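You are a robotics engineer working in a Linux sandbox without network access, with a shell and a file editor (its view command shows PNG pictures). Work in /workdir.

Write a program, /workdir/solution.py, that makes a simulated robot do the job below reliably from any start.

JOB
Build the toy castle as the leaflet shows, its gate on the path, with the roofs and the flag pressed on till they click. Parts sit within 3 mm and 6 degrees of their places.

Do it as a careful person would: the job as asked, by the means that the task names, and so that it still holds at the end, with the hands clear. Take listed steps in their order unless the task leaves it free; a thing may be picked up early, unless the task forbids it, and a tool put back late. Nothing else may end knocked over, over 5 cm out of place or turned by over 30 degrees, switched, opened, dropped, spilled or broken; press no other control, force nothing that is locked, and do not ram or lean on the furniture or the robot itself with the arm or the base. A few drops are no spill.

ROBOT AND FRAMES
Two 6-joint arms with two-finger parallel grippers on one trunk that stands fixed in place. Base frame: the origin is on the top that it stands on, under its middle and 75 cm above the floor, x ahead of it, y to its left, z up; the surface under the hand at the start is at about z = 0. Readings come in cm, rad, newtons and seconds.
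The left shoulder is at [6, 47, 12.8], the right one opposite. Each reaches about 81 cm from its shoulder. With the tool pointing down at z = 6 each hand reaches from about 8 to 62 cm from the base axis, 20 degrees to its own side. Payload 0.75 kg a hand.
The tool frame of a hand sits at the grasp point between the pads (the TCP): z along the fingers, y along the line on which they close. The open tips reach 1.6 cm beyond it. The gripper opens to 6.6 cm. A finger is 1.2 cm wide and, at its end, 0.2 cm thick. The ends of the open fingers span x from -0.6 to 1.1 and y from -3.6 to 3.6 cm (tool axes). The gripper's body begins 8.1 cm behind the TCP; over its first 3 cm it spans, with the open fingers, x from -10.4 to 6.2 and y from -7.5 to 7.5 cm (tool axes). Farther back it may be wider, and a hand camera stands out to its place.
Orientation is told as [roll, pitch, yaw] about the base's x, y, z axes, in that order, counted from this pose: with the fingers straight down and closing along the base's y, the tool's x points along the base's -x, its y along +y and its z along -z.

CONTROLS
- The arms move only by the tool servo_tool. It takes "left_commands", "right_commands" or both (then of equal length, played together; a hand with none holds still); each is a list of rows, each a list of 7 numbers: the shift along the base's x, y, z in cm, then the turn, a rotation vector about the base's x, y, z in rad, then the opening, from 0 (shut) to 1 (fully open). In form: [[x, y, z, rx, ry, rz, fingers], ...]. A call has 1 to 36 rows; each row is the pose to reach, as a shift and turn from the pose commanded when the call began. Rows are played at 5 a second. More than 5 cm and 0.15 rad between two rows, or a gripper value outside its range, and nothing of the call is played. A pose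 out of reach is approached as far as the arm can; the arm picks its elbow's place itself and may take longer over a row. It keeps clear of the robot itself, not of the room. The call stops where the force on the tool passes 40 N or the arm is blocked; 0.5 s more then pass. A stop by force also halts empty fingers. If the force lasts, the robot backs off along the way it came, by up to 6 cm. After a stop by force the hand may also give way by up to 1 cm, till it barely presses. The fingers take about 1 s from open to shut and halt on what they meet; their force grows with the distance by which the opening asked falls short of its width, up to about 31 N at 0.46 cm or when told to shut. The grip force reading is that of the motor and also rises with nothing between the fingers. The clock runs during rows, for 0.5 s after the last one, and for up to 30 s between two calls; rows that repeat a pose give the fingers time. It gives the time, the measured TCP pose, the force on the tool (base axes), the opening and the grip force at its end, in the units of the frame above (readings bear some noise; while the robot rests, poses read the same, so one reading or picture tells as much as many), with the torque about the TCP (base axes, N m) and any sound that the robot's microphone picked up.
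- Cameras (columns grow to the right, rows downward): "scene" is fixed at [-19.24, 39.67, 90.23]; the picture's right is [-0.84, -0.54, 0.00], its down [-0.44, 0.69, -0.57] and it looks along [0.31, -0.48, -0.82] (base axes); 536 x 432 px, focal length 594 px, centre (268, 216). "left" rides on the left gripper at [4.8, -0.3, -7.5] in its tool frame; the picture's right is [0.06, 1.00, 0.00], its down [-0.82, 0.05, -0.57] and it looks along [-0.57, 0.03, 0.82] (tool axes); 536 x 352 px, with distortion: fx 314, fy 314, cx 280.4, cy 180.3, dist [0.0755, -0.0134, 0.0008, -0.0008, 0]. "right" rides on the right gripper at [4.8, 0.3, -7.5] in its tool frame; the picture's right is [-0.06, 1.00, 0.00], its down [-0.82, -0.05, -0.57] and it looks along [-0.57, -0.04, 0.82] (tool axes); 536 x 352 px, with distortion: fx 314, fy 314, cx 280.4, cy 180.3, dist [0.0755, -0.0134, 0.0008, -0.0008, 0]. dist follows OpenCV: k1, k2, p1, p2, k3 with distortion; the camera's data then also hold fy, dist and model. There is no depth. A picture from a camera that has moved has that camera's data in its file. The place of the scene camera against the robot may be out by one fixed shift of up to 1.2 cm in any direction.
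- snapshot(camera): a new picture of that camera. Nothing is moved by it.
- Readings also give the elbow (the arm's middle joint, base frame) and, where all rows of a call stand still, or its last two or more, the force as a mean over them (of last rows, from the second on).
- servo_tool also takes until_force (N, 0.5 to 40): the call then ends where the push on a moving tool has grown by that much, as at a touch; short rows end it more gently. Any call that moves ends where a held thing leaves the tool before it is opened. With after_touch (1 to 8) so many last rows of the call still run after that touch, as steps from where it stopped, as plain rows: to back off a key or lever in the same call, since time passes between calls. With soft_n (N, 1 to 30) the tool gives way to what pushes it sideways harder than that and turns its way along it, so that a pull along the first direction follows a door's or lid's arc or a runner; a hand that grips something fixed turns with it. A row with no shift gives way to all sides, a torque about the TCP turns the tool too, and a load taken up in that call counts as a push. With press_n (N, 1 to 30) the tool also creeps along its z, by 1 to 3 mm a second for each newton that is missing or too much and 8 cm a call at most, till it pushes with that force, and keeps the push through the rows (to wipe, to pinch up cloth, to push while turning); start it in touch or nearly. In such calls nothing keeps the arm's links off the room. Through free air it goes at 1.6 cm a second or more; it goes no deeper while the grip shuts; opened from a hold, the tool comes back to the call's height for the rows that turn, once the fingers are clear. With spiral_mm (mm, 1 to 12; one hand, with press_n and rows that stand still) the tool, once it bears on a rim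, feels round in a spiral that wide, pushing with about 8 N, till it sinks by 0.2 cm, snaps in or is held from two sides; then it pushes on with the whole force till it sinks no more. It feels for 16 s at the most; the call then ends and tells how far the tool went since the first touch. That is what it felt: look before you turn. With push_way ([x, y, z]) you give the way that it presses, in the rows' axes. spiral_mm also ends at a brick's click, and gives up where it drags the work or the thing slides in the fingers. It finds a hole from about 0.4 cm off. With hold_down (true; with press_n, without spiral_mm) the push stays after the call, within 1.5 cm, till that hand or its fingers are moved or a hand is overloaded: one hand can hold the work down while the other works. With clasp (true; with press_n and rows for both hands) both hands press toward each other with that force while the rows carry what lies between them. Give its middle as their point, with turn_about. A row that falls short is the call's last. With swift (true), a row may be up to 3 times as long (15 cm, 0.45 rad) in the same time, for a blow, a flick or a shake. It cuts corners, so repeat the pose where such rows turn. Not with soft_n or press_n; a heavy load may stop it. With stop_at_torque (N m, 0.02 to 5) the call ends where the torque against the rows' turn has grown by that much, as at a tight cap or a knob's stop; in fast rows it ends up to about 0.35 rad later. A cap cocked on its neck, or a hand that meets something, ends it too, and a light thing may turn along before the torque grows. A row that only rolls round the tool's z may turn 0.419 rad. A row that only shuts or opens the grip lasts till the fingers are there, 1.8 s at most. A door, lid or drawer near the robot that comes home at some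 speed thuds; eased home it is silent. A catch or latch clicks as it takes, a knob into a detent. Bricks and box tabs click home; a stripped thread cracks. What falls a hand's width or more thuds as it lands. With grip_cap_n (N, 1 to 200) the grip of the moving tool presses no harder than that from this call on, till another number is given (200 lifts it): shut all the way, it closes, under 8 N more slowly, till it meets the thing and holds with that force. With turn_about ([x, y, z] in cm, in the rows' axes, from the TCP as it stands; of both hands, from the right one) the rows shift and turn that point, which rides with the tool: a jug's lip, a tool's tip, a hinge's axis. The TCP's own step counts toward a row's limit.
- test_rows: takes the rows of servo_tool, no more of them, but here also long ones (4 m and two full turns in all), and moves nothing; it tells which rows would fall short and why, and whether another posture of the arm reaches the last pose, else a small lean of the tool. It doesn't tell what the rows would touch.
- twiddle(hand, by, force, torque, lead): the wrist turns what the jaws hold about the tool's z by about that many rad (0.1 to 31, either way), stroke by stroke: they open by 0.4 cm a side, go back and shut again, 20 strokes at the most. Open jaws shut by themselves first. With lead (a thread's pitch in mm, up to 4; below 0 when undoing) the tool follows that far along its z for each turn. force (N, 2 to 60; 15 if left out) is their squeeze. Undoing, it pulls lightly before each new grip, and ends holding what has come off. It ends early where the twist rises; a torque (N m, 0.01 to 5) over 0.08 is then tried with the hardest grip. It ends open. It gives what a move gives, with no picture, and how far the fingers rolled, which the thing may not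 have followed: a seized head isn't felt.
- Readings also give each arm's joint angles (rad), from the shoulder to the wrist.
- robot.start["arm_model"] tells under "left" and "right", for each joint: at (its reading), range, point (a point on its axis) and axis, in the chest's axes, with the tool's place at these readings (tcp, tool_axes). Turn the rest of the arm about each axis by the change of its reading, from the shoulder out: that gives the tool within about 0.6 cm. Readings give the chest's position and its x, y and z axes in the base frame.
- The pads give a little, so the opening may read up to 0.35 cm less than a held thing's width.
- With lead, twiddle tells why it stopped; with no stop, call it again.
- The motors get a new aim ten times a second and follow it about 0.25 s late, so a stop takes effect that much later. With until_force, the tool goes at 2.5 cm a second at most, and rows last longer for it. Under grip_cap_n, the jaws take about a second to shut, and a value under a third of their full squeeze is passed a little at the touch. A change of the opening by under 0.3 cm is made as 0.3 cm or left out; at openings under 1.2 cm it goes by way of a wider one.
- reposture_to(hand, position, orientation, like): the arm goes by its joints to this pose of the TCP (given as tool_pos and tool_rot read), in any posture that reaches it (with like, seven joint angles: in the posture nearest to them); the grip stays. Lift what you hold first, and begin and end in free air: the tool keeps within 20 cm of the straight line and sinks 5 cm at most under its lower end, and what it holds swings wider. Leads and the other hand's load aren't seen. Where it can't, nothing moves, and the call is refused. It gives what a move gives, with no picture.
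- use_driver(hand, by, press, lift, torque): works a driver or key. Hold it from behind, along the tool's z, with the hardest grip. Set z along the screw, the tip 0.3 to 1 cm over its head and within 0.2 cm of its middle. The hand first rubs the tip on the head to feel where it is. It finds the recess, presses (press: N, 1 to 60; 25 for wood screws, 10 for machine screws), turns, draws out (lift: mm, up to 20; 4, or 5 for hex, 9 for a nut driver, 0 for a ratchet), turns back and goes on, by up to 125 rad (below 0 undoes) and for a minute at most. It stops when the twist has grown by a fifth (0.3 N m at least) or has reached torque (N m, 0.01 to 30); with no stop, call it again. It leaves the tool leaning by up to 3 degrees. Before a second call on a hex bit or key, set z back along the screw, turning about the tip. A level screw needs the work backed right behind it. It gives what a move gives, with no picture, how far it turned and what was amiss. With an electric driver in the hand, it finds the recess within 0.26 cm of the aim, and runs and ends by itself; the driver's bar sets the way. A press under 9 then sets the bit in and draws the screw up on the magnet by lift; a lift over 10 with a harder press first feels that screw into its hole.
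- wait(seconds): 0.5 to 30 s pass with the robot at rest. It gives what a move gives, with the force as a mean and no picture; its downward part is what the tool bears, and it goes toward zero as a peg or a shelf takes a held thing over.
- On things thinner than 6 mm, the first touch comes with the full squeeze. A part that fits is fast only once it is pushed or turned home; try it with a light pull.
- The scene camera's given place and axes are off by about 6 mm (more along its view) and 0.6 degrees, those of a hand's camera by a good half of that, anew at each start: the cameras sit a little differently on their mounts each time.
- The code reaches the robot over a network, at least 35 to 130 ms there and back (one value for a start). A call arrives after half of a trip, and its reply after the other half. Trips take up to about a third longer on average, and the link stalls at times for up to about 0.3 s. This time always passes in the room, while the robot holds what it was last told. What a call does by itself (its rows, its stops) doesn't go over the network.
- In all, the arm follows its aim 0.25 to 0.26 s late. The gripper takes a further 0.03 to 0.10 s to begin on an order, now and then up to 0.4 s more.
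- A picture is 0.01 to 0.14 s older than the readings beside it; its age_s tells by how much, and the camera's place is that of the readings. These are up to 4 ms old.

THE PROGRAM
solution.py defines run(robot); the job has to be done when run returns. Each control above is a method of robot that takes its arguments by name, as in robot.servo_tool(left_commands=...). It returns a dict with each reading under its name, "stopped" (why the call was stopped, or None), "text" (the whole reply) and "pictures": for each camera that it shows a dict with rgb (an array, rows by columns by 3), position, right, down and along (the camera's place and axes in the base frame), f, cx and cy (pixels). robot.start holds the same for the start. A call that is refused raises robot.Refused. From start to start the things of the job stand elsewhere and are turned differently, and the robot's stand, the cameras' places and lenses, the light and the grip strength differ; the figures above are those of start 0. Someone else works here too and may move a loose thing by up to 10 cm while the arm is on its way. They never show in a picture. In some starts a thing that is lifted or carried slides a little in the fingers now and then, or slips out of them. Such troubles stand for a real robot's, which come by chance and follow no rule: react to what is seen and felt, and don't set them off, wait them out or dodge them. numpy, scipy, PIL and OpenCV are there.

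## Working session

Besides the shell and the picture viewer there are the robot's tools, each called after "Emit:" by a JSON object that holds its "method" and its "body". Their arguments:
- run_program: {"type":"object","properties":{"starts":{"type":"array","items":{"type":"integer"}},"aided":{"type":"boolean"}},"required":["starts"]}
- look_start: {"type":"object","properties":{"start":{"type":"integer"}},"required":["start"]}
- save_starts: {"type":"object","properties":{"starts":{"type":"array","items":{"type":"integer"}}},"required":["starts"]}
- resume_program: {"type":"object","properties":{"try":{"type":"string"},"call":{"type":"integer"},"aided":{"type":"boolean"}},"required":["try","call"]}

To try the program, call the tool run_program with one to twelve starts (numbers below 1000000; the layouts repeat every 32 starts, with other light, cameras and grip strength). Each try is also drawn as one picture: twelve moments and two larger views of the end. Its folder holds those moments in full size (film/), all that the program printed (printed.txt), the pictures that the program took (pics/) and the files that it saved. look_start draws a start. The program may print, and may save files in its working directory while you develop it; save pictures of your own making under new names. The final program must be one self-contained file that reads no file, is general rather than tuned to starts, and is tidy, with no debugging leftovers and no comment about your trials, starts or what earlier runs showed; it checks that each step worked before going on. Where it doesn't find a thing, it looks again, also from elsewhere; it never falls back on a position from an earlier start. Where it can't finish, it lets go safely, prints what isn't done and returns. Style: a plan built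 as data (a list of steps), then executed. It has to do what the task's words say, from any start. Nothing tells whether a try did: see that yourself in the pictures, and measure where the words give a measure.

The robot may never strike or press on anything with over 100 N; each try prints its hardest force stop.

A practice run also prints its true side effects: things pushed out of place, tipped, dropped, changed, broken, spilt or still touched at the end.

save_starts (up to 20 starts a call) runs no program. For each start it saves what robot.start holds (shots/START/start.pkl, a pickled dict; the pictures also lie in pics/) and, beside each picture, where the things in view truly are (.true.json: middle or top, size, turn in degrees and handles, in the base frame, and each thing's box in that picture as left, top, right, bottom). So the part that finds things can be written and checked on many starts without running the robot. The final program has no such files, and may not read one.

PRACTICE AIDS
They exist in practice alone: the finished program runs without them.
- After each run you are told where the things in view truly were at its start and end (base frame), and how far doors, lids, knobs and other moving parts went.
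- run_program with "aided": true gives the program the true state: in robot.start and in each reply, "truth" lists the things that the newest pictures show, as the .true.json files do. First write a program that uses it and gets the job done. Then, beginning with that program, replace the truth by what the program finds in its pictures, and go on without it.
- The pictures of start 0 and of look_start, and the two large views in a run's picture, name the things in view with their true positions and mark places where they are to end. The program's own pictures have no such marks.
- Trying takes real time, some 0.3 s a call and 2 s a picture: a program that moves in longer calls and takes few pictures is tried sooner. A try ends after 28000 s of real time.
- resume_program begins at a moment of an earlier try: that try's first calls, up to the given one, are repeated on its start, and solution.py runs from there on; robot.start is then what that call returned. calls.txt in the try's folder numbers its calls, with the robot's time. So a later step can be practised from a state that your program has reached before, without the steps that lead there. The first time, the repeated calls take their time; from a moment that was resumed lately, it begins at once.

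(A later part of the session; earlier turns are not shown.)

```bash
cd /workdir && cat src/80_builder.py
```

```text
# ---------------------------------------------------------------- building

PLACES = {"base": np.eye(4), **{step.name: step.place for step in PLAN}}
LOOKOUTS = ((4, 10), (3, 12), (2, 8), (4, 14), (0, 10), (0, 14), (0, 7), (0, BACK))
SEEN = 0.4
PLAIN = {"tan": 0.63, "grey": 0.55, "yellow": 0.55}


def in_grip(part):
    """How well a part's pose in the fingers is known."""
    spread = np.linalg.inv(trust((0.3, 0.06, 0.3), (0.025, 0.1, 0.025), part.local))
    spread[5, 5] += 0.1 * part.kind.rolls
    return np.linalg.inv(spread)


def rolled(part):
    """The poses into which a part may have rolled about its own axis."""
    return [part.pose @ placed(yaw=angle) for angle in np.arange(-6, 7) * 0.15] if part.kind.rolls else [part.pose]


def slipped(part, before):
    """So much of the change in a held part's pose as can come of rolling, or of sliding and turning on the pads."""
    before = before @ placed(yaw=part.kind.rolls * twist(inv(before) @ part.local)[5])
    return untwist(twist(part.local @ inv(before)) * (1, 0, 1, 0, 1, 0)) @ before


def refind(views, thing, things, poses, shifts, weigh, count=3):
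    """Lays a thing on its edges, from where it is thought to be and from so many poses that suit its colour."""
    middle, starts = pose(thing.shape.solid.middle), []
    for _, T in seek(views, thing.shape, poses, shifts, [other for other in things if other is not thing], 0.06, count):
        if len(starts) < count and all(np.any(np.greater(gap(T @ middle, S @ middle), (0.5, 0.14))) for S in starts):
            starts.append(T)
    fit_from([{thing: T} for T in starts], views, [thing], lambda: {thing: weigh(thing)}, things, WIDE_FIT[1:])


def follow_slip(views, part, things):
    """Finds a held part anew if it has slid or turned between the fingers."""
    hand = part.parent.pose
    poses = [turned_about(T, apply(hand, PAD + Z), angle * hand[:3, 1])
             for T in rolled(part) for angle in np.arange(-7, 8) * 0.08]
    refind(views, part, things, poses, lattice(1.6, 0.12) @ hand[:3, [0, 2, 1]].T, in_grip, 6)
    if edge_share(views, [part], things) < 0.75:
        aside = [{part: part.pose @ pose(by * X)} for by in (-1.7, -0.85, 0.85, 1.7)]
        fit_from(aside, views, [part], lambda: {part: in_grip(part)}, things, WIDE_FIT)


class Builder:
    """Takes the parts and sets them in."""

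    def __init__(self, finder):
        self.finder, self.room = finder, finder.room
        self.built, self.fast, self.flawed = {"base": self.room.base}, [], []
        self.failed_grips, self.scene = [], self.room.base.pose[:3, 3]

    def open_steps(self):
        return [step for step in PLAN if step.name not in self.built]

    def seat(self, step):
        """Where a part has to go, as the parts that take it in stand now."""
        nominal = self.room.base.pose @ step.place
        spots = np.array([spot + height * Z for _, spot, height in step.guides])
        found = np.array([apply(inv(nominal) @ self.built[name].pose @ inv(PLACES[name]) @ step.place, spot)
                          for (name, _, _), spot in zip(step.guides, spots)])
        a, b = (points[:, :2] - points[:, :2].mean(axis=0) for points in (spots, found))
        turn = placed(yaw=np.arctan2((a[:, 0] * b[:, 1] - a[:, 1] * b[:, 0]).sum(), (a * b).sum() + 1e-6))
        return nominal @ shifted(turn, (found - apply(turn, spots)).mean(axis=0) * (1, 1, 0))

    # -- taking

    def spot(self, arm, part, views, reach):
        """Finds a part, and the things next to it, as they stand to this arm's hand."""
        room, giver, before, local = self.room, self.room.other(arm), part.pose, part.local
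        views.insert(0, room.look(arm))
        if giver.held is part:
            shifts = lattice(reach, 0.12) @ views[0].camera.pose[:3, :3].T
            (_, T), = seek(views[:1], part.shape, [before], shifts, [], 0.06)
            loose = {giver.hand: trust(0.4, 0.02)}
            fit_from([{giver.hand: T @ inv(local)}], views[:1], [part], lambda: loose, room.things, WIDE_FIT)
            follow_slip([views[0], views[-1]], part, room.things)
            fit([(views[0], part), (views[-1], part)], {**loose, part: in_grip(part)}, room.things)
        else:
            for thing in room.things:
                near = thing.distance(before[:3, 3]) < 9 and reach > 1
                if thing is part.parent or near and thing.parent is None and thing.kind not in (LEAFLET, part.kind):
                    refind(views[:1], thing, room.things, [thing.pose], lattice(reach, 0.2),
                           lambda one: resting(one, 0.2, 0.1, 0.005))
            tilt = 0.05 if part.kind is FLAG else 0.02
            refind(views[:1], part, room.things, [part.pose], lattice(reach, 0.12),
                   lambda one: resting(one, 0.3, 0.2, tilt))
        found = edge_share(views[:1], [part], room.things)
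        SHOW("spot", views[:1], [part], room, round(found, 2), round(merit(views[:1], part, room.things), 2), six(inv(before) @ part.pose))  #DEV
        doubtful = part.parent is None and found < 0.75 and merit(views[:1], part, room.things) < max(
            FAIR, rival(views[:1], part, room.things).merit - 0.05)
        if found < 0.7 * SEEN or doubtful:
            part.local = local
            raise Trouble(f"the {part.kind.name} is not where it was")

    def face(self, arm, part, there):
        """Goes to where the hand has a part in view, some way back from this pose."""
        room = self.room
        if arm.opening < 1:
            arm.jaws(WIDEST)
        poses = np.array([there @ pose((aside, 0, -back)) for aside, back in LOOKOUTS])
        obstacles = room.obstacles(arm, alone=not room.other(arm).held)
        for margin in (MARGIN, 0.3):
            q, good = room.usable(arm, poses, obstacles, margin)
            if good.any():
                return room.travel(arm, q[good][0])
        raise Trouble(f"no way to look at the {part.kind.name}")

    def grip(self, arm, part, k, tool):
        """Closes in on a part, looking twice on the way, and shuts the fingers on it; tells whether squarely."""
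        grips, giver = part.kind.grips, self.room.other(arm)
        askew = gap(tool, grips.tools[k])[1]
        span, squarely = grips.span(k, askew), grips.squaring[k] or askew < 0.01
        turning = inv(tool) @ grips.tools[k] if squarely else np.eye(4)
        self.face(arm, part, part.pose @ tool)
        views = [self.room.look(giver)] if giver.held is part else []
        self.spot(arm, part, views, 1.5)
        if part.parent is None:
            there = part.pose @ tool
            turn_right(views, part, self.room.things, 15)
            if gap(there, part.pose @ tool)[1] > 0.1: print("   turned otherwise")  #DEV
            tool = inv(part.pose) @ there
        way_out = backed(part.pose @ tool, BACK + 0.5)
        way_in = arm.joints(np.array([way_out, backed(part.pose @ tool, 3.0)]))
        if self.room.clear(arm, way_in, self.room.obstacles(arm, [part], alone=True), 0.3).min() < 0.1:
            arm.jaws(span)
        try:
            arm.slide(shifted(backed(part.pose @ tool, BACK), 0.3 * Z), 3.0)
            arm.slide(shifted(backed(part.pose @ tool, 3.0), 0.3 * Z))
            self.spot(arm, part, views, 0.8)
            there = part.pose @ tool
            arm.jaws(span)
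            arm.advance(shifted(there, 0.3 * Z), grips.spots[k], 0.6, there[:3, 2], within=0.2)
            if not arm.advance(there, grips.spots[k], 0.2, within=0.1, firm=5):
                arm.slide(shifted(arm.hand.pose, 0.08 * Z))
            elif gap(there, arm.hand.pose)[0] > 0.3:
                arm.slide(there)
            off = inv(there) @ arm.hand.pose
            if np.linalg.norm(off[:3, 3]) > 0.7:
                raise Trouble(f"the fingers do not get round the {part.kind.name}")
            arm.jaws(0.0)
            print("   gripped", arm.width, grips.widths[k], six(off), arm.reply[arm.side + "_grasp_force"])  #DEV
            slack = 0.0 if squarely else 2.5 * askew
            if not max(grips.widths[k] - 0.4 - slack, 0.06) < arm.width < grips.widths[k] + 0.3 + slack:
                raise Trouble(f"the grip on the {part.kind.name} failed")
        except Trouble:
            arm.jaws(max(span, arm.width + 0.5))
            arm.slide(way_out)
            raise
        arm.held, arm.held_width = part, arm.width
        part.parent, part.local = arm.hand, inv(tool @ turning @ pose(off[:3, 3] * (1, 0, 1)))
        return squarely

    def check_hold(self, arm):
        if arm.lost_hold():
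            raise Trouble(f"the {arm.held.kind.name} slipped out of the fingers")

    def in_the_way(self, part):
        """Tells whether a part that has not been built in reaches over the base."""
        points = apply(inv(self.room.base.pose) @ part.pose, part.shape.cloud.points)
        return BASE.shape.bulk.distance(points * (1, 1, 0) + 0.6 * Z).min() < -0.3

    def take(self, steps):
        """Picks up the part for that one of these steps which is easiest, or else the one that is in the way."""
        room, options = self.room, []
        pairs = [(step, part) for step in steps for part in room.all_of(step.kind) if part not in self.built.values()]
        for step, part in [pair for pair in pairs if self.in_the_way(pair[1])] or pairs:
            if all(option[0] > 5 for option in options):
                shunned = [(arm, k) for kind, arm, k in self.failed_grips if kind is part.kind]
                options.append((*Choice(room, part, step, self.seat(step)).pick(shunned), step, part))
        if not options:
            raise Trouble(f"there is no part for the {steps[0].name}")
        cost, arm, k, tool, step, part = min(options, key=lambda option: option[0])
        if cost == np.inf or part.parent is None and sum(kind is part.kind for kind, _, _ in self.failed_grips) > 2:
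            self.failed_grips.clear()
            if not self.nudge(step, part) and self.in_the_way(part):
                self.make_room(part)
            raise Trouble(f"the {part.kind.name} could not be gripped where it was")
        print("=====", step.name, "pick", arm.side, round(cost, 1), six(tool))  #DEV
        if not self.pick_up(arm, part, k, tool):
            self.put_down(arm)
            raise Trouble(f"the {part.kind.name} has to be gripped anew, squarely")
        return arm, step

    def nudge(self, step, part):
        """Pushes a part along the table to where it is easier to grip; tells whether there was a way to."""
        room, choice = self.room, Choice(self.room, part, step, self.seat(step))
        options = [(cost + choice.outlook(shifted(part.pose, way)), arm, inv(part.pose) @ start, way)
                   for arm in room.arms for cost, start, way in nudges(room, arm, part)]
        self.scene = part.pose[:3, 3]
        if options:
            cost, arm, tool, way = min(options, key=lambda option: option[0])
            print("===== nudge", part.kind.name, arm.side, round(cost, 1), six(part.pose @ tool), way.round(1))  #DEV
            room.park(room.other(arm))
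            try:
                self.face(arm, part, part.pose @ tool)
                self.spot(arm, part, [], 1.5)
                start = part.pose @ tool
                arm.jaws(0.0)
                room.travel(arm, arm.joints(backed(start, BACK)))
                if arm.advance(start, FINGERTIP, 0.6, start[:3, 2], firm=5):
                    arm.advance(shifted(start, way), FINGERTIP, 0.6, unit(way), firm=5)
                arm.slide(backed(arm.hand.pose, BACK))
            finally:
                room.forget(part)
        return bool(options)

    def pick_up(self, arm, part, k, tool):
        """Grips a part and lifts it; tells whether it is held squarely."""
        self.scene = part.pose[:3, 3]
        self.room.park(self.room.other(arm))
        try:
            squarely = self.grip(arm, part, k, tool)
        except Trouble:
            self.failed_grips.append((part.kind, arm, k))
            self.room.forget(part)
            raise
        self.failed_grips.clear()
        self.lift(arm)
        return squarely

    def foreseeing(self, step):
        """Lets the room look as it will at the latest when this step's turn comes."""
        room = self.room
        before = [other for other in self.open_steps() if other.number <= step.number and other is not step]
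        gone = {other.kind for other in before if other.number < step.number}
        staying = [thing for thing in room.things if thing.kind not in gone or thing in self.built.values()]
        return room.supposing(staying + [Thing(other.kind, other.place, room.base) for other in before])

    def clear_site(self, number):
        """Moves those parts of later steps away that are in the way, or hard to take once the castle has grown."""
        room = self.room
        for step in {step.kind: step for step in self.open_steps() if step.number > number}.values():
            for part in room.all_of(step.kind):
                if part.parent is None and gap(part.pose, room.base.pose)[0] < 28:
                    with self.foreseeing(step):
                        later = np.inf if self.in_the_way(part) else easiest_pick(room, part)[0]
                    if later > 5:
                        cost, arm, k, tool = easiest_pick(room, part)
                        if cost < later - 2:
                            print("===== clearing", part.kind.name, arm.side, cost, later)  #DEV
                            self.pick_up(arm, part, k, tool)
                            self.put_down(arm)

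    def make_room(self, part):
        """Takes one of the parts built in last out again, if that frees a part that is hemmed in on the base."""
        room, options = self.room, []
        done = [step for step in PLAN if step.name in self.built]
        for step in done:
            if step.number == done[-1].number and not step.clicks:
                cost, *start = easiest_pick(room, self.built[step.name])
                with room.supposing(room.but(self.built[step.name])):
                    options.append((cost + easiest_pick(room, part)[0], step.name, *start))
        cost, name, arm, k, tool = min(options, key=lambda option: option[0], default=[np.inf] * 5)
        print("===== making room", cost, name)  #DEV
        if cost < np.inf:
            self.pick_up(arm, self.built.pop(name), k, tool)
            self.put_down(arm)

    def lift(self, arm):
        """Lifts the held part straight up, by 3 cm or until it is free of what is round it."""
        heights = np.arange(3, 13.0)
        poses = np.array([shifted(arm.held.pose, height * Z) for height in heights])
        free = clearance([(arm.held.shape.cloud, poses)], self.room.obstacles(arm, alone=True), 0.6) >= 0.6
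        arm.slide(shifted(arm.hand.pose, heights[free.argmax()] * Z))
        self.check_hold(arm)

    def pass_on(self, giver, k, T):
        """Hands the part over to the other hand."""
        room, taker, part = self.room, self.room.other(giver), giver.held
        room.travel(giver, giver.joints(T @ inv(part.local)))
        self.check_hold(giver)
        self.grip(taker, part, k, part.kind.grips.tools[k])
        self.let_go(giver)
        self.check_hold(taker)
        return taker

    def let_go(self, arm):
        arm.held, arm.clicked = None, False
        arm.send([arm.idle_aim()])
        arm.jaws(arm.width + 1.3)
        arm.slide(backed(arm.hand.pose, BACK))

    def put_down(self, arm):
        """Lays the held part on a free spot of the table, from which it is easy to take to its seat."""
        room, part = self.room, arm.held
        for tip in (0.0, 0.3, 0.6, 1.0):
            places = resting_places(room, arm, part, tip)[:24]
            if places:
                break
        else:
            raise Trouble(f"there is no place to lay the {part.kind.name} down")
        step = next(step for step in self.open_steps() if step.kind is part.kind)
        with self.foreseeing(step):
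            choice = Choice(room, part, step, room.base.pose @ step.place)
            _, T = min(places, key=lambda place: place[0] + choice.outlook(place[1]))
        print("  put down", six(T))  #DEV
        self.scene, tool = T[:3, 3], T @ inv(part.local)
        room.travel(arm, arm.joints(shifted(tool, 3 * Z)))
        self.check_hold(arm)
        arm.advance(shifted(tool, -1.5 * Z), PAD, 0.4, firm=4)
        part.put(T)
        if tip:
            room.forget(part)
        self.let_go(arm)

    # -- setting in

    def lookout(self, arm, step, earlier=()):
        """Takes the other hand to where it sees best how the held part stands to its guides, and how it has rolled."""
        room, part, other = self.room, arm.held, self.room.other(arm)
        guides = [self.built[name] for name, _, _ in step.guides]
        spots = [apply(self.seat(step), spot + height * Z) for _, spot, height in step.guides]
        known = {guide: trust(0.05, 0.01) for guide in guides}
        known.update({part: 16 * in_grip(part), room.base: trust(0.08, 0.002)})
        rows = np.vstack([(motion(part, point, list(known)) - motion(guide, point, list(known))) * [[1], [1], [0.3]]
                          for guide, point in zip(guides, spots)])
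        rows = np.vstack([rows, part.kind.rolls * np.eye(rows.shape[1])[6 * list(known).index(part) + 5]])
        if other.opening < 1:
            other.jaws(WIDEST)
        for near, far, lean in ((16, 27, 1.2), (20, 38, 1.4), (25, 50, 1.5)):
            poses = room.gazes(other, np.mean(spots, axis=0), near, far, lean, 900)
            for q in room.best_gazes(other, poses, known, rows, earlier)[:3]:
                path = room.route(other, q)
                if path is not None and other.follow(path):
                    return
        raise Trouble("no place to watch from")

    def watch(self, arm, step):
        """Finds how the held part stands to the parts that take it in; tells whether surely.

        The other hand looks from where it is and from one more side, and the holding hand looks, too.
        """
        room, part, castle = self.room, arm.held, list(self.built.values())
        guides = [guide for guide in {self.built[name] for name, _, _ in step.guides} if guide is not room.base]
        first = room.look(room.other(arm))
        self.lookout(arm, step, [first])
        views = [room.look(room.other(arm)), first, room.look(arm)]
        before = inv(self.seat(step)) @ part.pose  #DEV
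        loose = {room.base: trust(0.3, 0.008), **{view.hand: trust(0.3, 0.01) for view in views[:2]}}
        fit(list(itertools.product(views, castle)), loose, room.things, WIDE_FIT)
        follow_slip(views, part, room.things)
        planes = (np.eye(3), views[0].camera.pose[:3, :3])
        seen = [seek(views[:1], part.shape, [part.pose], lattice(1.8, 0.12) @ plane.T, castle, 0.06)[0][1]
                for plane in planes]
        starts = [{node: part.pose @ inv(T) @ node.pose for node in loose} for T in seen if gap(T, part.pose)[0] > 0.2]
        fit_from(starts, views, castle + [part], lambda: loose, room.things, WIDE_FIT)
        loose.update({guide: trust((0.06, 0.06, 0.03), (0.004, 0.004, 0.03)) for guide in guides})
        fit(list(itertools.product(views, castle + [part])), {**loose, part: in_grip(part)}, room.things)
        if part.shape.marks.size:
            turn_right(views, part, room.things, 25)
        shares = [edge_share(views, some, room.things) for some in ([part], castle, guides or castle)]
        SHOW("watch", views, [part] + castle, room, np.round(shares, 2), six(inv(self.seat(step)) @ part.pose @ inv(before)))  #DEV
        return min(shares) > SEEN and shares[0] > PLAIN.get(part.shape.colour, SEEN)

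    def set_in(self, arm, step, twin, short):
        """Lowers the held part into its place; short tells how far it is to slide down by itself.

        Tells whether it did so; it does not if the part has slid far in the fingers.
        """
        room, part, planned = self.room, arm.held, arm.held.local
        rims = sorted({height for _, _, height in step.guides}, reverse=True)

        def tool_at(height, give=0.0):
            return shifted(self.seat(step) @ pose(give * X) @ twin, aside + height * Z) @ inv(part.local)

        def end_at(rim):
            return np.mean([spot for _, spot, height in step.guides if height == rim], axis=0)

        def spot_at(rim):
            return apply(part.local @ inv(twin), end_at(rim))

        def height():
            return arm.short_of(tool_at(0), spot_at(rims[-1]))[0]

        def enter(rim):
            """A plate or a pole that catches on a rim turns in the fingers, which is seen but hardly felt."""
            before, give = part.local, -0.025 * end_at(rim)[0]
            arm.advance(tool_at(rim + 0.6, give), spot_at(rim), 0.5)
            entered = arm.advance(tool_at(max(rim - 0.45, 0.45), give), spot_at(rim), 0.12, within=0.06, firm=10)
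            if not entered or arm.clicked or not (step.slides or part.kind.rolls):
                return entered
            seen = self.watch(arm, step)
            part.local = slipped(part, before)
            return seen and np.all(np.less(gap(inv(before), inv(part.local)), (0.35, 0.045)))

        def sink():
            arm.advance(tool_at(short + 0.3), spot_at(rims[-1]), 0.6)
            if not short:
                arm.advance(tool_at(-1.5), spot_at(rims[-1]), 0.2, firm=6)
            print("   sunk", round(height() - short, 2), arm.clicked)  #DEV
            return height() < short + 0.45

        self.scene, arm.clicked, aside = self.seat(step)[:3, 3], False, np.zeros(3)
        room.travel(arm, arm.joints(tool_at(rims[0] + 2.6)))
        self.check_hold(arm)
        self.lookout(arm, step)
        for attempt in range(7):
            if not self.watch(arm, step):
                raise Trouble(f"the {step.name} and its place are not seen as expected")
            if np.any(np.greater(gap(inv(planned), inv(part.local)), (0.6, 0.12))):
                return False
            arm.slide(tool_at(rims[0] + 1.2))
            if all(enter(rim) for rim in rims) and sink() or arm.clicked:
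                break
            print("   blocked at", round(height(), 2))  #DEV
            self.check_hold(arm)
            arm.send([arm.idle_aim()])
            arm.slide(shifted(arm.hand.pose, (rims[0] + 1.8 - height()) * Z))
            aside = 0.07 * (attempt % 2) * unit(room.random.normal(size=3) * (1, 1, 0))
        else:
            raise Trouble(f"the {step.name} does not go in")
        self.check_hold(arm)
        self.built[step.name], arm.held = part, None
        grip, spot = tool_at(0), spot_at(rims[-1])
        part.put(self.seat(step), room.base)
        if step.clicks and (arm.press(spot) or part.kind is not FLAG and self.press_slopes(arm, grip)):
            self.fast.append(step.name)
        self.let_go(arm)
        self.inspect(step, [room.look(room.other(arm)), room.look(arm)])
        return True

    def press_slopes(self, arm, grip):
        """Presses a roof home with the fingertips on two of its slopes, starting from the grip on its rim."""
        arm.send([arm.idle_aim()])
        arm.jaws(WIDEST)
        arm.slide(shifted(grip, 3.2 * Z))
        arm.jaws(3.4)
        arm.advance(grip, FINGERTIP, 0.2, within=0.1, firm=5)
        clicked = arm.press(FINGERTIP, 33.0)
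        arm.slide(shifted(arm.hand.pose, 0.5 * Z))
        return clicked

    def misplaced(self, steps, views):
        """Measures how the parts of these steps sit, and gives the steps whose parts are out of place."""
        if not views:
            raise Trouble("there is no place to look at the castle from")
        room, pairs = self.room, list(itertools.product(views, self.built.values()))
        hands = {view.hand: trust(0.3, 0.01) for view in views}
        parts, wrong = [self.built[step.name] for step in steps], []
        fit(pairs, hands, room.things, WIDE_FIT)
        for part in parts:
            if part.kind.rolls:
                refind(views, part, room.things, rolled(part), lattice(0.2, 0.1),
                       lambda one: trust(0.1, (0.02, 0.02, 0.3)))
        fit(pairs, {**hands, **{part: trust(0.3, 0.05) for part in parts}}, room.things, WIDE_FIT[1:])
        for step, part in zip(steps, parts):
            middle = pose(part.shape.solid.middle)
            shift, turn = gap(step.place @ middle, part.local @ middle)
            SHOW("seated", views if len(steps) == 1 else views[:0], [part, room.base], room, step.name, round(edge_share(views, [part], room.things), 2), round(shift, 2), six(inv(step.place) @ part.local))  #DEV
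            if shift > 0.28 or turn > 5 * DEG or edge_share(views, [part], room.things) < SEEN:
                wrong.append(step)
        return wrong

    def look_round(self, steps):
        middles = [apply(self.seat(step), step.kind.shape.solid.middle) for step in steps]
        return self.finder.look_round(np.array(middles))

    def inspect(self, step, views):
        """Checks a part that has been set in; if it is out of place or has not clicked, it is to be set in again."""
        room, part, wrong = self.room, self.built[step.name], False
        if step.name not in self.fast:
            if self.misplaced([step], views):
                views = self.look_round([step])
                wrong = self.misplaced([step], views)
            if wrong or step.clicks:
                del self.built[step.name]
                if wrong and edge_share(views, [part], room.things) < SEEN:
                    room.forget(part)
                raise Trouble(f"the {step.name} does not sit right")

    def look_over(self):
        """Looks the whole castle over, and notes the parts that seem out of place at a second look, too."""
        doubtful = self.misplaced(PLAN, self.look_round(PLAN))
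        self.flawed = doubtful and self.misplaced(doubtful, self.look_round(doubtful))

    def bring(self, arm, step):
        """Brings the held part to its place, by way of the other hand or of the table if that is easier."""
        part = arm.held
        for _ in range(5):
            grip, seat = inv(part.local), self.seat(step)
            (cost,), (way,) = puts(self.room, arm, part, step, seat, grip[None], np.array([arm.width]))
            if cost > HANDOVER_COST + 2:
                choice = Choice(self.room, part, step, seat)
                further, k, T = choice.pass_on(arm, grip, arm.width, False)
                if min(cost, further) == np.inf:
                    further, k, T = choice.pass_on(arm, grip, arm.width, True)
                if further < cost:
                    print("  handover", round(further, 1), six(part.kind.grips.tools[k]), six(T))  #DEV
                    arm = self.pass_on(arm, k, T)
                    continue
            print("  put", round(cost, 1), way and way[1])  #DEV
            if way is None:
                break
            if self.set_in(arm, step, *way):
                return
        self.put_down(arm)
        raise Trouble(f"the {step.name} has to be gripped anew")

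    def go_on(self):
        """Does one more step of the leaflet, or checks the whole castle; tells whether it is finished."""
        steps = self.open_steps()
        steps = [step for step in steps if step.number == steps[0].number]
        holder = next((arm for arm in self.room.arms if arm.held), None)
        if holder:
            step = next((step for step in steps if step.kind is holder.held.kind), None)
            self.bring(holder, step) if step else self.put_down(holder)
        elif steps:
            self.clear_site(steps[0].number)
            self.bring(*self.take(steps))
        else:
            self.look_over()
        return not steps

    def recover(self, afresh):
        """Takes the hands up and looks at what has happened; afresh, a held part is laid down first."""
        room = self.room
        for arm in room.arms:
            if arm.held:
                arm.jaws(0.0)
            if arm.lost_hold():
                self.scene = arm.hand.pose[:3, 3]
                room.forget(arm.held)
                arm.held = None
            with suppress(Trouble):
                if arm.held:
                    self.put_down(arm) if afresh else self.lift(arm)
                else:
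                    arm.jaws(WIDEST)
        self.finder.review(self.scene)
```

```bash
cd /workdir && cat src/65_parts.py src/70_plan.py src/90_run.py; cat dev/full.py dev/util.py dev/exbase.py dev/rs.py; ls runs/049_start7027 runs/049_start7027/film; ls runs/049_start7027/pics | wc -l; head -5 runs/049_start7027/calls.txt
```

```text
# ---------------------------------------------------------------- kinds of parts and their grips

TIP = 1.6
FINGERTIP = PAD + TIP * Z
LEANS = np.array([*range(0, 360, 15), -52, 52]) * DEG


@dataclass
class Pinch:
    """Two opposite spots of a part; depths tell how far the fingertips may reach past them."""
    point: tuple
    axis: np.ndarray
    width: float
    cost: float = 0.0
    depths: tuple = (0.8,)


class Grips:
    """The poses of the tool, in a part's frame, in which the fingers hold it.

    Only the narrow grips are squaring: they turn the part square to fingers that close on it askew.
    A grip costs more if it hides a telltale spot of the part between the fingers.
    """

    def __init__(self, shape, pinches, telltales):
        rows = []
        for pinch in pinches:
            down = -Z if abs(pinch.axis[2]) < 0.9 else Y
            for angle, flip, depth in itertools.product(LEANS, (-1, 1), pinch.depths):
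                y, z = flip * pinch.axis, pose(turn=angle * pinch.axis)[:3, :3] @ down
                tool = frame(pinch.point, cross(y, z), y, z) @ pose((-PAD[0], 0, depth - TIP))
                hidden = sum(FINGERS[1].distance(apply(inv(tool), [spot]) + 0.6 * Y)[0] < 0.7 for spot in telltales)
                cost = pinch.cost + pinch.depths[0] - depth + 4 * hidden
                rows.append((tool, pinch.width, cost, PAD + (TIP - depth) * Z))
        tools, widths, costs, spots = map(np.array, zip(*rows))
        free = np.all([clearance(hand_clouds(backed(tools, by), widths + more), [(shape.bulk, np.eye(4))], 0.1) > 0.03
                       for by, more in ((0, 0.7), (0.8, 1.4), (1.8, 1.4), (3.0, 1.4))], axis=0)
        self.tools, self.widths, self.costs, self.spots = tools[free], widths[free], costs[free], spots[free]
        self.squaring = self.widths < 2.4

    def span(self, which, askew=0.0):
        """How far the fingers are opened for these grips when the hand stands so much askew."""
        return np.minimum(self.widths[which] + 1.7 + 3.5 * askew, WIDEST)


def turns(count):
    return [placed(yaw=2 * PI * k / count) for k in range(count)]


class Kind:
    """A kind of thing.

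    It is the same in each of its twin turns about z, and looks nearly the same in alike turns, or
    when turned over. It can rest with each of downs pointing down. The fingers hold it while they
    stand askew by up to play. If it is round it may roll between them, which only its telltale spots show.
    """

    def __init__(self, name, shape, twins=1, alike=1, over=False, downs=(-Z,), pinches=(), play=0.8, telltales=()):
        self.name, self.shape, self.downs, self.pinches, self.play = name, shape, downs, pinches, play
        self.telltales, self.rolls = telltales, bool(telltales)
        self.twins = turns(twins)
        flip = turned_about(np.eye(4), shape.solid.high[2] / 2 * Z, PI * X)
        self.alike = [T @ F for F in [np.eye(4), flip][:1 + over] for T in turns(alike)]

    @cached_property
    def grips(self):
        return Grips(self.shape, self.pinches, self.telltales)

    @cached_property
    def rests(self):
        """For each way of resting, the poses that look different, with the middle over the origin."""
        rests = []
        for down in self.downs:
            T = pose(turn=unit(cross(down, -Z) + 1e-9 * X) * np.arccos(-unit(down)[2]))
            T = shifted(T, -np.r_[apply(T, self.shape.solid.middle)[:2], self.shape.solid.lowest(T)])
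            count = sum(abs((T @ A @ B @ inv(T))[2, 2] - 1) < 1e-6 for A in self.alike for B in self.twins)
            rests.append([turn @ T for turn in turns(30)[:30 // count]])
        return rests


def tower_kind(name, height, sills):
    return Kind(name, tower_shape(height, sills), alike=6, over=True, downs=(-Z, Y), play=0.4, pinches=[
        Pinch((0, 0, z), axis, width, cost + more + 0.3 * (abs(axis[1]) < 0.9))
        for start, width, more in ((PI / 6, 4.4, 0.0), (0.0, 5.05, 2.0))
        for axis in ring(1, 0, 6, start)[:3] for z, cost in ((height - 1.6, 0.0), (2.2, 1.0))])


def roof_kind(name, shape):
    return Kind(name, shape, twins=6, downs=(-Z, unit((0, 4.0, 2.5))), play=0.4, pinches=[
        Pinch(aside * cross(axis, Z) + height * Z, axis, 5.2, 2 * abs(aside), depths)
        for axis in ring(1, 0, 6, PI / 6)[:3]
        for aside, height, depths in ((0, 0.5, (0.3, 0.1)), (-0.9, 0.65, (0.1,)), (0.9, 0.65, (0.1,)))])


BASE, BOARD = Kind("base", base_shape(), alike=3), Kind("board", board_shape(), alike=2)
LEAFLET = Kind("leaflet", leaflet_shape())
TALL_TOWER, SHORT_TOWER = tower_kind("tall tower", 10.4, [4.3, 7.35]), tower_kind("short tower", 7.8, [4.3])
WALL = Kind("wall", wall_shape(), twins=2, over=True, downs=(Y, -Z), pinches=[
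    *(Pinch((x, 0, 3.7), Y, 0.6, 0.15 * abs(x)) for x in (-3.8, -1.7, 0, 1.7, 3.8)),
    *(Pinch((x, 0, 2.65), Z, 5.3, 0.5, (0.8, 0.15)) for x in (-3.4, 0, 3.4))])
GATE = Kind("gate", gate_shape(), twins=2, downs=(-Z, Y, Z), pinches=[
    *(Pinch((x, 0, 4.8), Y, 1.6, 0.15 * abs(x)) for x in (-1.7, 0, 1.7)),
    *(Pinch((x, 0, 3.5), Y, 0.6, 1.0, (0.5,)) for x in (-4.0, 4.0)),
    *(Pinch((x, 0, 2.9), Z, 5.8, 0.5, (0.6,)) for x in (-1.9, 1.9)),
    *(Pinch((x, 0, 1.7), X, 3.5, 1.0, (0.5,)) for x in (-3.05, 3.05)),
    Pinch((0, 0, 4.8), Z, 2.0, 1.5, (0.6,))])
PORTCULLIS = Kind("portcullis", portcullis_shape(), twins=2, over=True, downs=(Y,), pinches=[
    *(Pinch((0, 0, z), Y, 0.3, cost, (0.6,)) for z, cost in ((6.6, 0.0), (3.6, 1.0))),
    *(Pinch((0, 0, z), X, 3.4, 1.0, (0.6, 0.05)) for z in (6.6, 2.5))])
DARK_ROOF = roof_kind("dark roof", roof_shape("dark", top=4.9, crown=0.09))
RED_ROOF = roof_kind("red roof", roof_shape("red", top=4.2, crown=0.56, pin=0.21))
FLAG = Kind("flag", flag_shape(), downs=((0.08, 1, 0.05), (0.08, -1, 0.05), -Z), telltales=[(3.0, 0, 4.1)], pinches=[
    *(Pinch((0, 0, 0.6), axis, 1.3, 0.2, (0.5, 0.3)) for axis in (X, Y)),
    *(Pinch((0, 0, 2.2), axis, 0.48, 0.0, (0.5, 0.25)) for axis in (X, Y)),
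    Pinch((0, 0, 4.4), Y, 0.48, 1.0, (0.5,))])
SLOTS = {WALL: [placed(-3.9, y, 0.9) for y in (-5.0, 0.0, 5.0)], PORTCULLIS: [placed(6.5, 4.0, 0.9)]}


# ---------------------------------------------------------------- the leaflet's steps

@dataclass(eq=False)
class Step:
    """One part to be set in.

    Steps under one number of the leaflet may be taken in any order.
    place is its pose on the base. Each guide names an earlier part that takes it in, the spot of
    the new part that enters there, and how far over its place the new part then is.
    """
    number: int
    name: str
    kind: Kind
    place: np.ndarray
    guides: list
    clicks: bool = False
    slides: bool = False


def socket(bearing, height=0.5):
    """A pose over a socket of the base, facing its middle."""
    return placed(yaw=bearing * DEG) @ placed(SPAN / np.sqrt(3), 0, height, PI)


def side(bearing, height=1.33):
    """A pose between two sockets, its x running anticlockwise."""
    return placed(yaw=bearing * DEG) @ placed(SPAN / 2 / np.sqrt(3), 0, height, PI / 2)


def around(name, height):
    return [(name, (x, 0, 0), height) for x in (-1.5, 1.5)]


def between(first, second, heights):
    return [(first, (-4.6, 0, 0), heights[0]), (second, (4.6, 0, 0), heights[1])]


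PLAN = [
    Step(2, "tall tower", TALL_TOWER, socket(90), around("base", 0.83)),
    Step(2, "left tower", SHORT_TOWER, socket(210), around("base", 0.83)),
    Step(2, "right tower", SHORT_TOWER, socket(330), around("base", 0.83)),
    Step(3, "left wall", WALL, side(150), between("tall tower", "left tower", (9.57, 6.97)), slides=True),
    Step(3, "right wall", WALL, side(30), between("right tower", "tall tower", (6.97, 9.57)), slides=True),
    Step(4, "gate", GATE, side(270), between("left tower", "right tower", (6.97, 6.97)), slides=True),
    Step(5, "portcullis", PORTCULLIS, side(270), around("gate", 5.8), slides=True),
    Step(6, "left roof", DARK_ROOF, socket(210, 7.7), around("left tower", 0.6), clicks=True),
    Step(6, "right roof", DARK_ROOF, socket(330, 7.7), around("right tower", 0.6), clicks=True),
    Step(6, "red roof", RED_ROOF, socket(90, 10.3), around("tall tower", 0.6), clicks=True),
    Step(7, "flag", FLAG, socket(90, 14.5), [("red roof", (0, 0, 0), 0.7)], clicks=True),
]


def attempt(robot, action, *arguments):
    """Gives what the action gives, or None if it runs into trouble or a reckoning has no solution."""
    try:
        return action(*arguments)
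    except (Trouble, robot.Refused, ValueError) as trouble:
        print("Setback:", trouble)
        return None


def build(robot, builder):
    """Works through the plan; after each setback it looks again and goes on from what it finds."""
    setbacks, most_built = 0, 0
    while setbacks < 11:
        KEEP(builder)  #DEV
        finished = attempt(robot, builder.go_on)
        if finished:
            return
        if len(builder.built) > most_built:
            setbacks, most_built = 0, len(builder.built)
        if finished is None:
            setbacks += 1
            attempt(robot, builder.recover, setbacks % 3 == 0)


def run(robot):
    room = Room(robot)
    finder, done = Finder(room), []
    if attempt(robot, finder.survey) or attempt(robot, finder.survey):
        builder = Builder(finder)
        build(robot, builder)
        done = [step for step in PLAN if step.name in builder.built and step not in builder.flawed]
        for arm in room.arms:
            if arm.held:
                attempt(robot, builder.put_down, arm)
    for arm in room.arms:
        attempt(robot, room.park, arm)
    missing = [step.name for step in PLAN if step not in done]
    print("Not done: " + ", ".join(missing) if missing else "The castle is built.")
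_run=run
def _resume(robot,path):
    b=load(robot,path); room=b.room
    for a in room.arms:
        a.__dict__.setdefault('doubt',0.01); a.clicked=False
    PATCH(b)
    build(robot,b)
    for arm in room.arms:
        if arm.held: attempt(robot,b.put_down,arm)
    for arm in room.arms: attempt(robot,room.park,arm)
    print('built',list(b.built),'fast',b.fast); _print(len(b.built),'built; fast',b.fast)
def PATCH(b):
    b.flawed=[]; b.finder.__dict__.setdefault("merits",{t:.8 for t in b.room.things})
    for t in b.room.things:
        if t.parent is None and t.kind not in (BASE,BOARD,LEAFLET): unsink(t,b.room.but(t))
def run(robot):
    import traceback,json
    try:
        t=robot.start.get('time',0)
        if t>1:
            idx=json.load(open('/workdir/dev/resume.json')); k=min(idx,key=lambda k:abs(float(k)-t)); print('resume',t,idx[k]); _resume(robot,idx[k])
        else: _run(robot)
    except Exception: print(traceback.format_exc()); _print('CRASH',traceback.format_exc()[-600:])
import pickle,time,sys,os,copy
np.set_printoptions(precision=3,suppress=True,linewidth=200)
def draw(view,things,S=3,crop=None,size=400,allthings=None,pad=8,gamma=1):
    im=cv2.resize(view.rgb,None,fx=S,fy=S,interpolation=cv2.INTER_CUBIC)[:,:,::-1].copy(); U=[]
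    if gamma!=1: im=((im/255.)**gamma*255).astype(np.uint8)
    for th in things:
        w=view.visible(th.shape,th.pose,solids_of(allthings or things,th))
        if len(w)<1: continue
        p,uv,n,ol=view.edges(th.shape,th.pose,w); d,st=view.nearest_edge(uv,n,ol,th.shape.colour,.7)
        if crop is not None and th in crop: U.append(uv)
        for u,dd,o in zip(uv,d,st):
            cv2.circle(im,tuple(np.round(((u+.5)*S-.5)*8).astype(int)),9,(255,255,0) if o>.08 and abs(dd)<1 else (255,0,255),-1,cv2.LINE_AA,3)
    if U:
        U=np.vstack(U); c=(U.min(0)+U.max(0))/2*S; r=(np.ptp(U,axis=0).max()/2+pad)*S
        im=cv2.warpAffine(im,np.array([[size/2/r,0,size/2-c[0]*size/2/r],[0,size/2/r,size/2-c[1]*size/2/r]]),(size,size),flags=cv2.INTER_AREA)
    elif crop is not None: im=np.zeros((size,size,3),np.uint8)
    else: im=cv2.resize(im,None,fx=size/im.shape[1],fy=size/im.shape[1],interpolation=cv2.INTER_AREA)
    return im[::-1,::-1].copy()
def montage(ims,nc,out='/workdir/view/a.png'):
    ims=list(ims)
    while len(ims)%nc: ims.append(ims[0]*0)
    cv2.imwrite(out,np.vstack([np.hstack(ims[i:i+nc]) for i in range(0,len(ims),nc)]))
def truth_pose(t):
    c=t['centre']; T=placed(c[0],c[1],t['foot_top_z'][0],t['yaw']*DEG)
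    if t['name']=='castle base': T=T@placed(0,-1.85)
    return T
def six(T): return np.r_[T[:3,3],rotvec(T)/DEG].round(2)

if 'run_path' in __name__:
    _log=open('log.txt','w',buffering=1); _print=print
    def print(*a,**k): _print(*a,**k,file=_log)
NM={'castle base':BASE,'short tower':SHORT_TOWER,'tall tower':TALL_TOWER,'castle wall':WALL,'gate wall':GATE,'portcullis':PORTCULLIS,'tower roof':DARK_ROOF,'slotted board':BOARD,'toy flag':FLAG,'leaflet':LEAFLET}
def from_truth(room,truth):
    for t in truth:
        if t['name'] not in NM: continue
        T=truth_pose(t); k=NM[t['name']]
        if k in(FLAG,GATE) and t['tilt']>60:
            T=placed(*t['centre'],t['yaw']*DEG)@pose(turn=(PI/2,0,0))@pose(-k.shape.solid.middle); T[2,3]=.64 if k is FLAG else .8
        room.things.append(Thing(k,T))
    room.base=[t for t in room.things if t.kind is BASE][0]
def truth_of(st):
    import glob,json; out=[]
    for f in glob.glob(f'/workdir/shots/{st}/pics/*.true.json'):
        for t in json.load(open(f))['things']:
            if not any(t['name']==u['name'] and t['centre']==u['centre'] for u in out): out.append(t)
    return out
def _mod():
    import types; m=types.ModuleType('<run_path>'); m.__dict__.update(globals()); sys.modules['<run_path>']=m
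KEYS={'arm_model','head pan, tilt','stopped','text','time','chest position','chest axes','pictures','truth','stops so far'}|{s+k for s in('left','right') for k in('_tool_pos','_tool_rot','_wrist_force','_moment','_width','_grasp_force','_joint angles','_elbow')}
def extra(r): return {k:v for k,v in r.items() if k not in KEYS and k!='stops so far' and 'mean force' not in k and 'allow' not in k and v is not None} or ''
def TRACE(a,T,point,behind):
    off=apply(a.hand.pose,point)-apply(T,point); print(f'      {off[0]*10:5.1f} {off[1]*10:5.1f} z{off[2]*10:6.1f} b{behind*10:4.1f} P{a.push():5.1f}/{a.free_push or 0:4.1f}',(rotvec(a.hand.pose[:3,:3]@T[:3,:3].T)*1000).round(0))
IMS=[]
def SHOW(tag,views,things,room,*more):
    print(f'   [{len(IMS)}] t{max(a.reply["time"] for a in room.arms):.0f}',tag,*more)
    for v in views:
        im=draw(v,things,3,things[:1],400,room.things,40 if tag=='watch' else 15); cv2.putText(im,f'{len(IMS)} {tag} {v.arm.side}',(3,14),0,.5,(0,255,255),1)
        cv2.imwrite(f'im{len(IMS):03d}.jpg',im); IMS.append(0)
def NOTE(F,point,f):
    t=f.thing; print(f'  note {point[:2].round(0)} {f.merit:.2f} lead {f.lead:.0f}',t and t.kind.name,t and six(t.pose),'views',len(F.views))
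KN={k.name:k for k in list(NM.values())+[RED_ROOF]}
class P(pickle.Pickler):
    def persistent_id(self,o):
        if isinstance(o,Kind): return ('k',o.name)
        if isinstance(o,Shape): return ('s',[k.name for k in KN.values() if k.shape is o][0])
        if o is self.robot: return ('r',0)
class U(pickle.Unpickler):
    def persistent_load(self,p): return KN[p[1]] if p[0]=='k' else KN[p[1]].shape if p[0]=='s' else self.robot
    def find_class(self,m,n): return globals()[n] if m in('<run_path>','__main__') else super().find_class(m,n)
def save(b,name,robot=None):
    _mod(); p=P(open(name,'wb')); p.robot=robot or b.room.robot; p.dump(b)
View.__getstate__=lambda s:{k:v for k,v in s.__dict__.items() if k in('arm','hand','valid','screens','lens','camera','q','rgb','truth','tag','time')}
View.__setstate__=lambda s,d:s.__dict__.update(d,tints={})
def load(robot,name):
    u=U(open(name,'rb')); u.robot=robot; return u.load()

NKEEP=[0]
def KEEP(b):
    room=b.room; print('SAVED',NKEEP[0],'t',max(a.reply['time'] for a in room.arms),'cpu',round(time.process_time()),'things',len(room.things))
    keep=b.finder.views; b.finder.views=[]; save(b,f's{NKEEP[0]}.pkl'); b.finder.views=keep; NKEEP[0]+=1
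def PRESS(a,T,point):
    off=apply(a.hand.pose,point)-apply(T,point); R=a.chain.tool(a.q)[:3,:3]
    w=np.r_[R.T@a.reply[a.side+'_wrist_force'],100*R.T@np.array(a.reply[a.side+'_moment'])]
    print(f'    p {off[0]*10:5.1f} {off[1]*10:5.1f} z{off[2]*10:5.1f} P{a.push():5.1f} w{a.width}',np.round(a.reply[a.side+'_wrist_force']),(rotvec(a.hand.pose[:3,:3]@T[:3,:3].T)*1000).round(0))
import sys,re,json,os
f='/workdir/dev/resume.json'; idx=json.load(open(f)) if os.path.exists(f) else {}
for spec in sys.argv[1:]:
    run,st,n=spec.split('/'); d=f'/workdir/runs/{run}_start{st}'
    t=float(re.search(rf'SAVED {n} t (\S+)',open(d+'/log.txt').read())[1])
    calls=[l.split() for l in open(d+'/calls.txt')]
    c=min((l for l in calls if l[-1]!='snapshot'),key=lambda l:abs(float(l[1])-t))
    idx[str(t)]=f'{d}/s{n}.pkl'; print(f'{run}_start{st}',c,t)
json.dump(idx,open(f,'w'))
runs/049_start7027:
calls.txt
film
film.png
pics
printed.txt
solution.py

runs/049_start7027/film:
00_0s.png
01_59s.png
02_128s.png
03_207s.png
04_331s.png
05_511s.png
06_708s.png
07_920s.png
08_1136s.png
09_1397s.png
10_1724s.png
11_2045s.png
606
1 1.2 s servo_tool
2 2.9 s servo_tool
3 4.0 s servo_tool
4 5.6 s servo_tool
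5 8.4 s servo_tool
```

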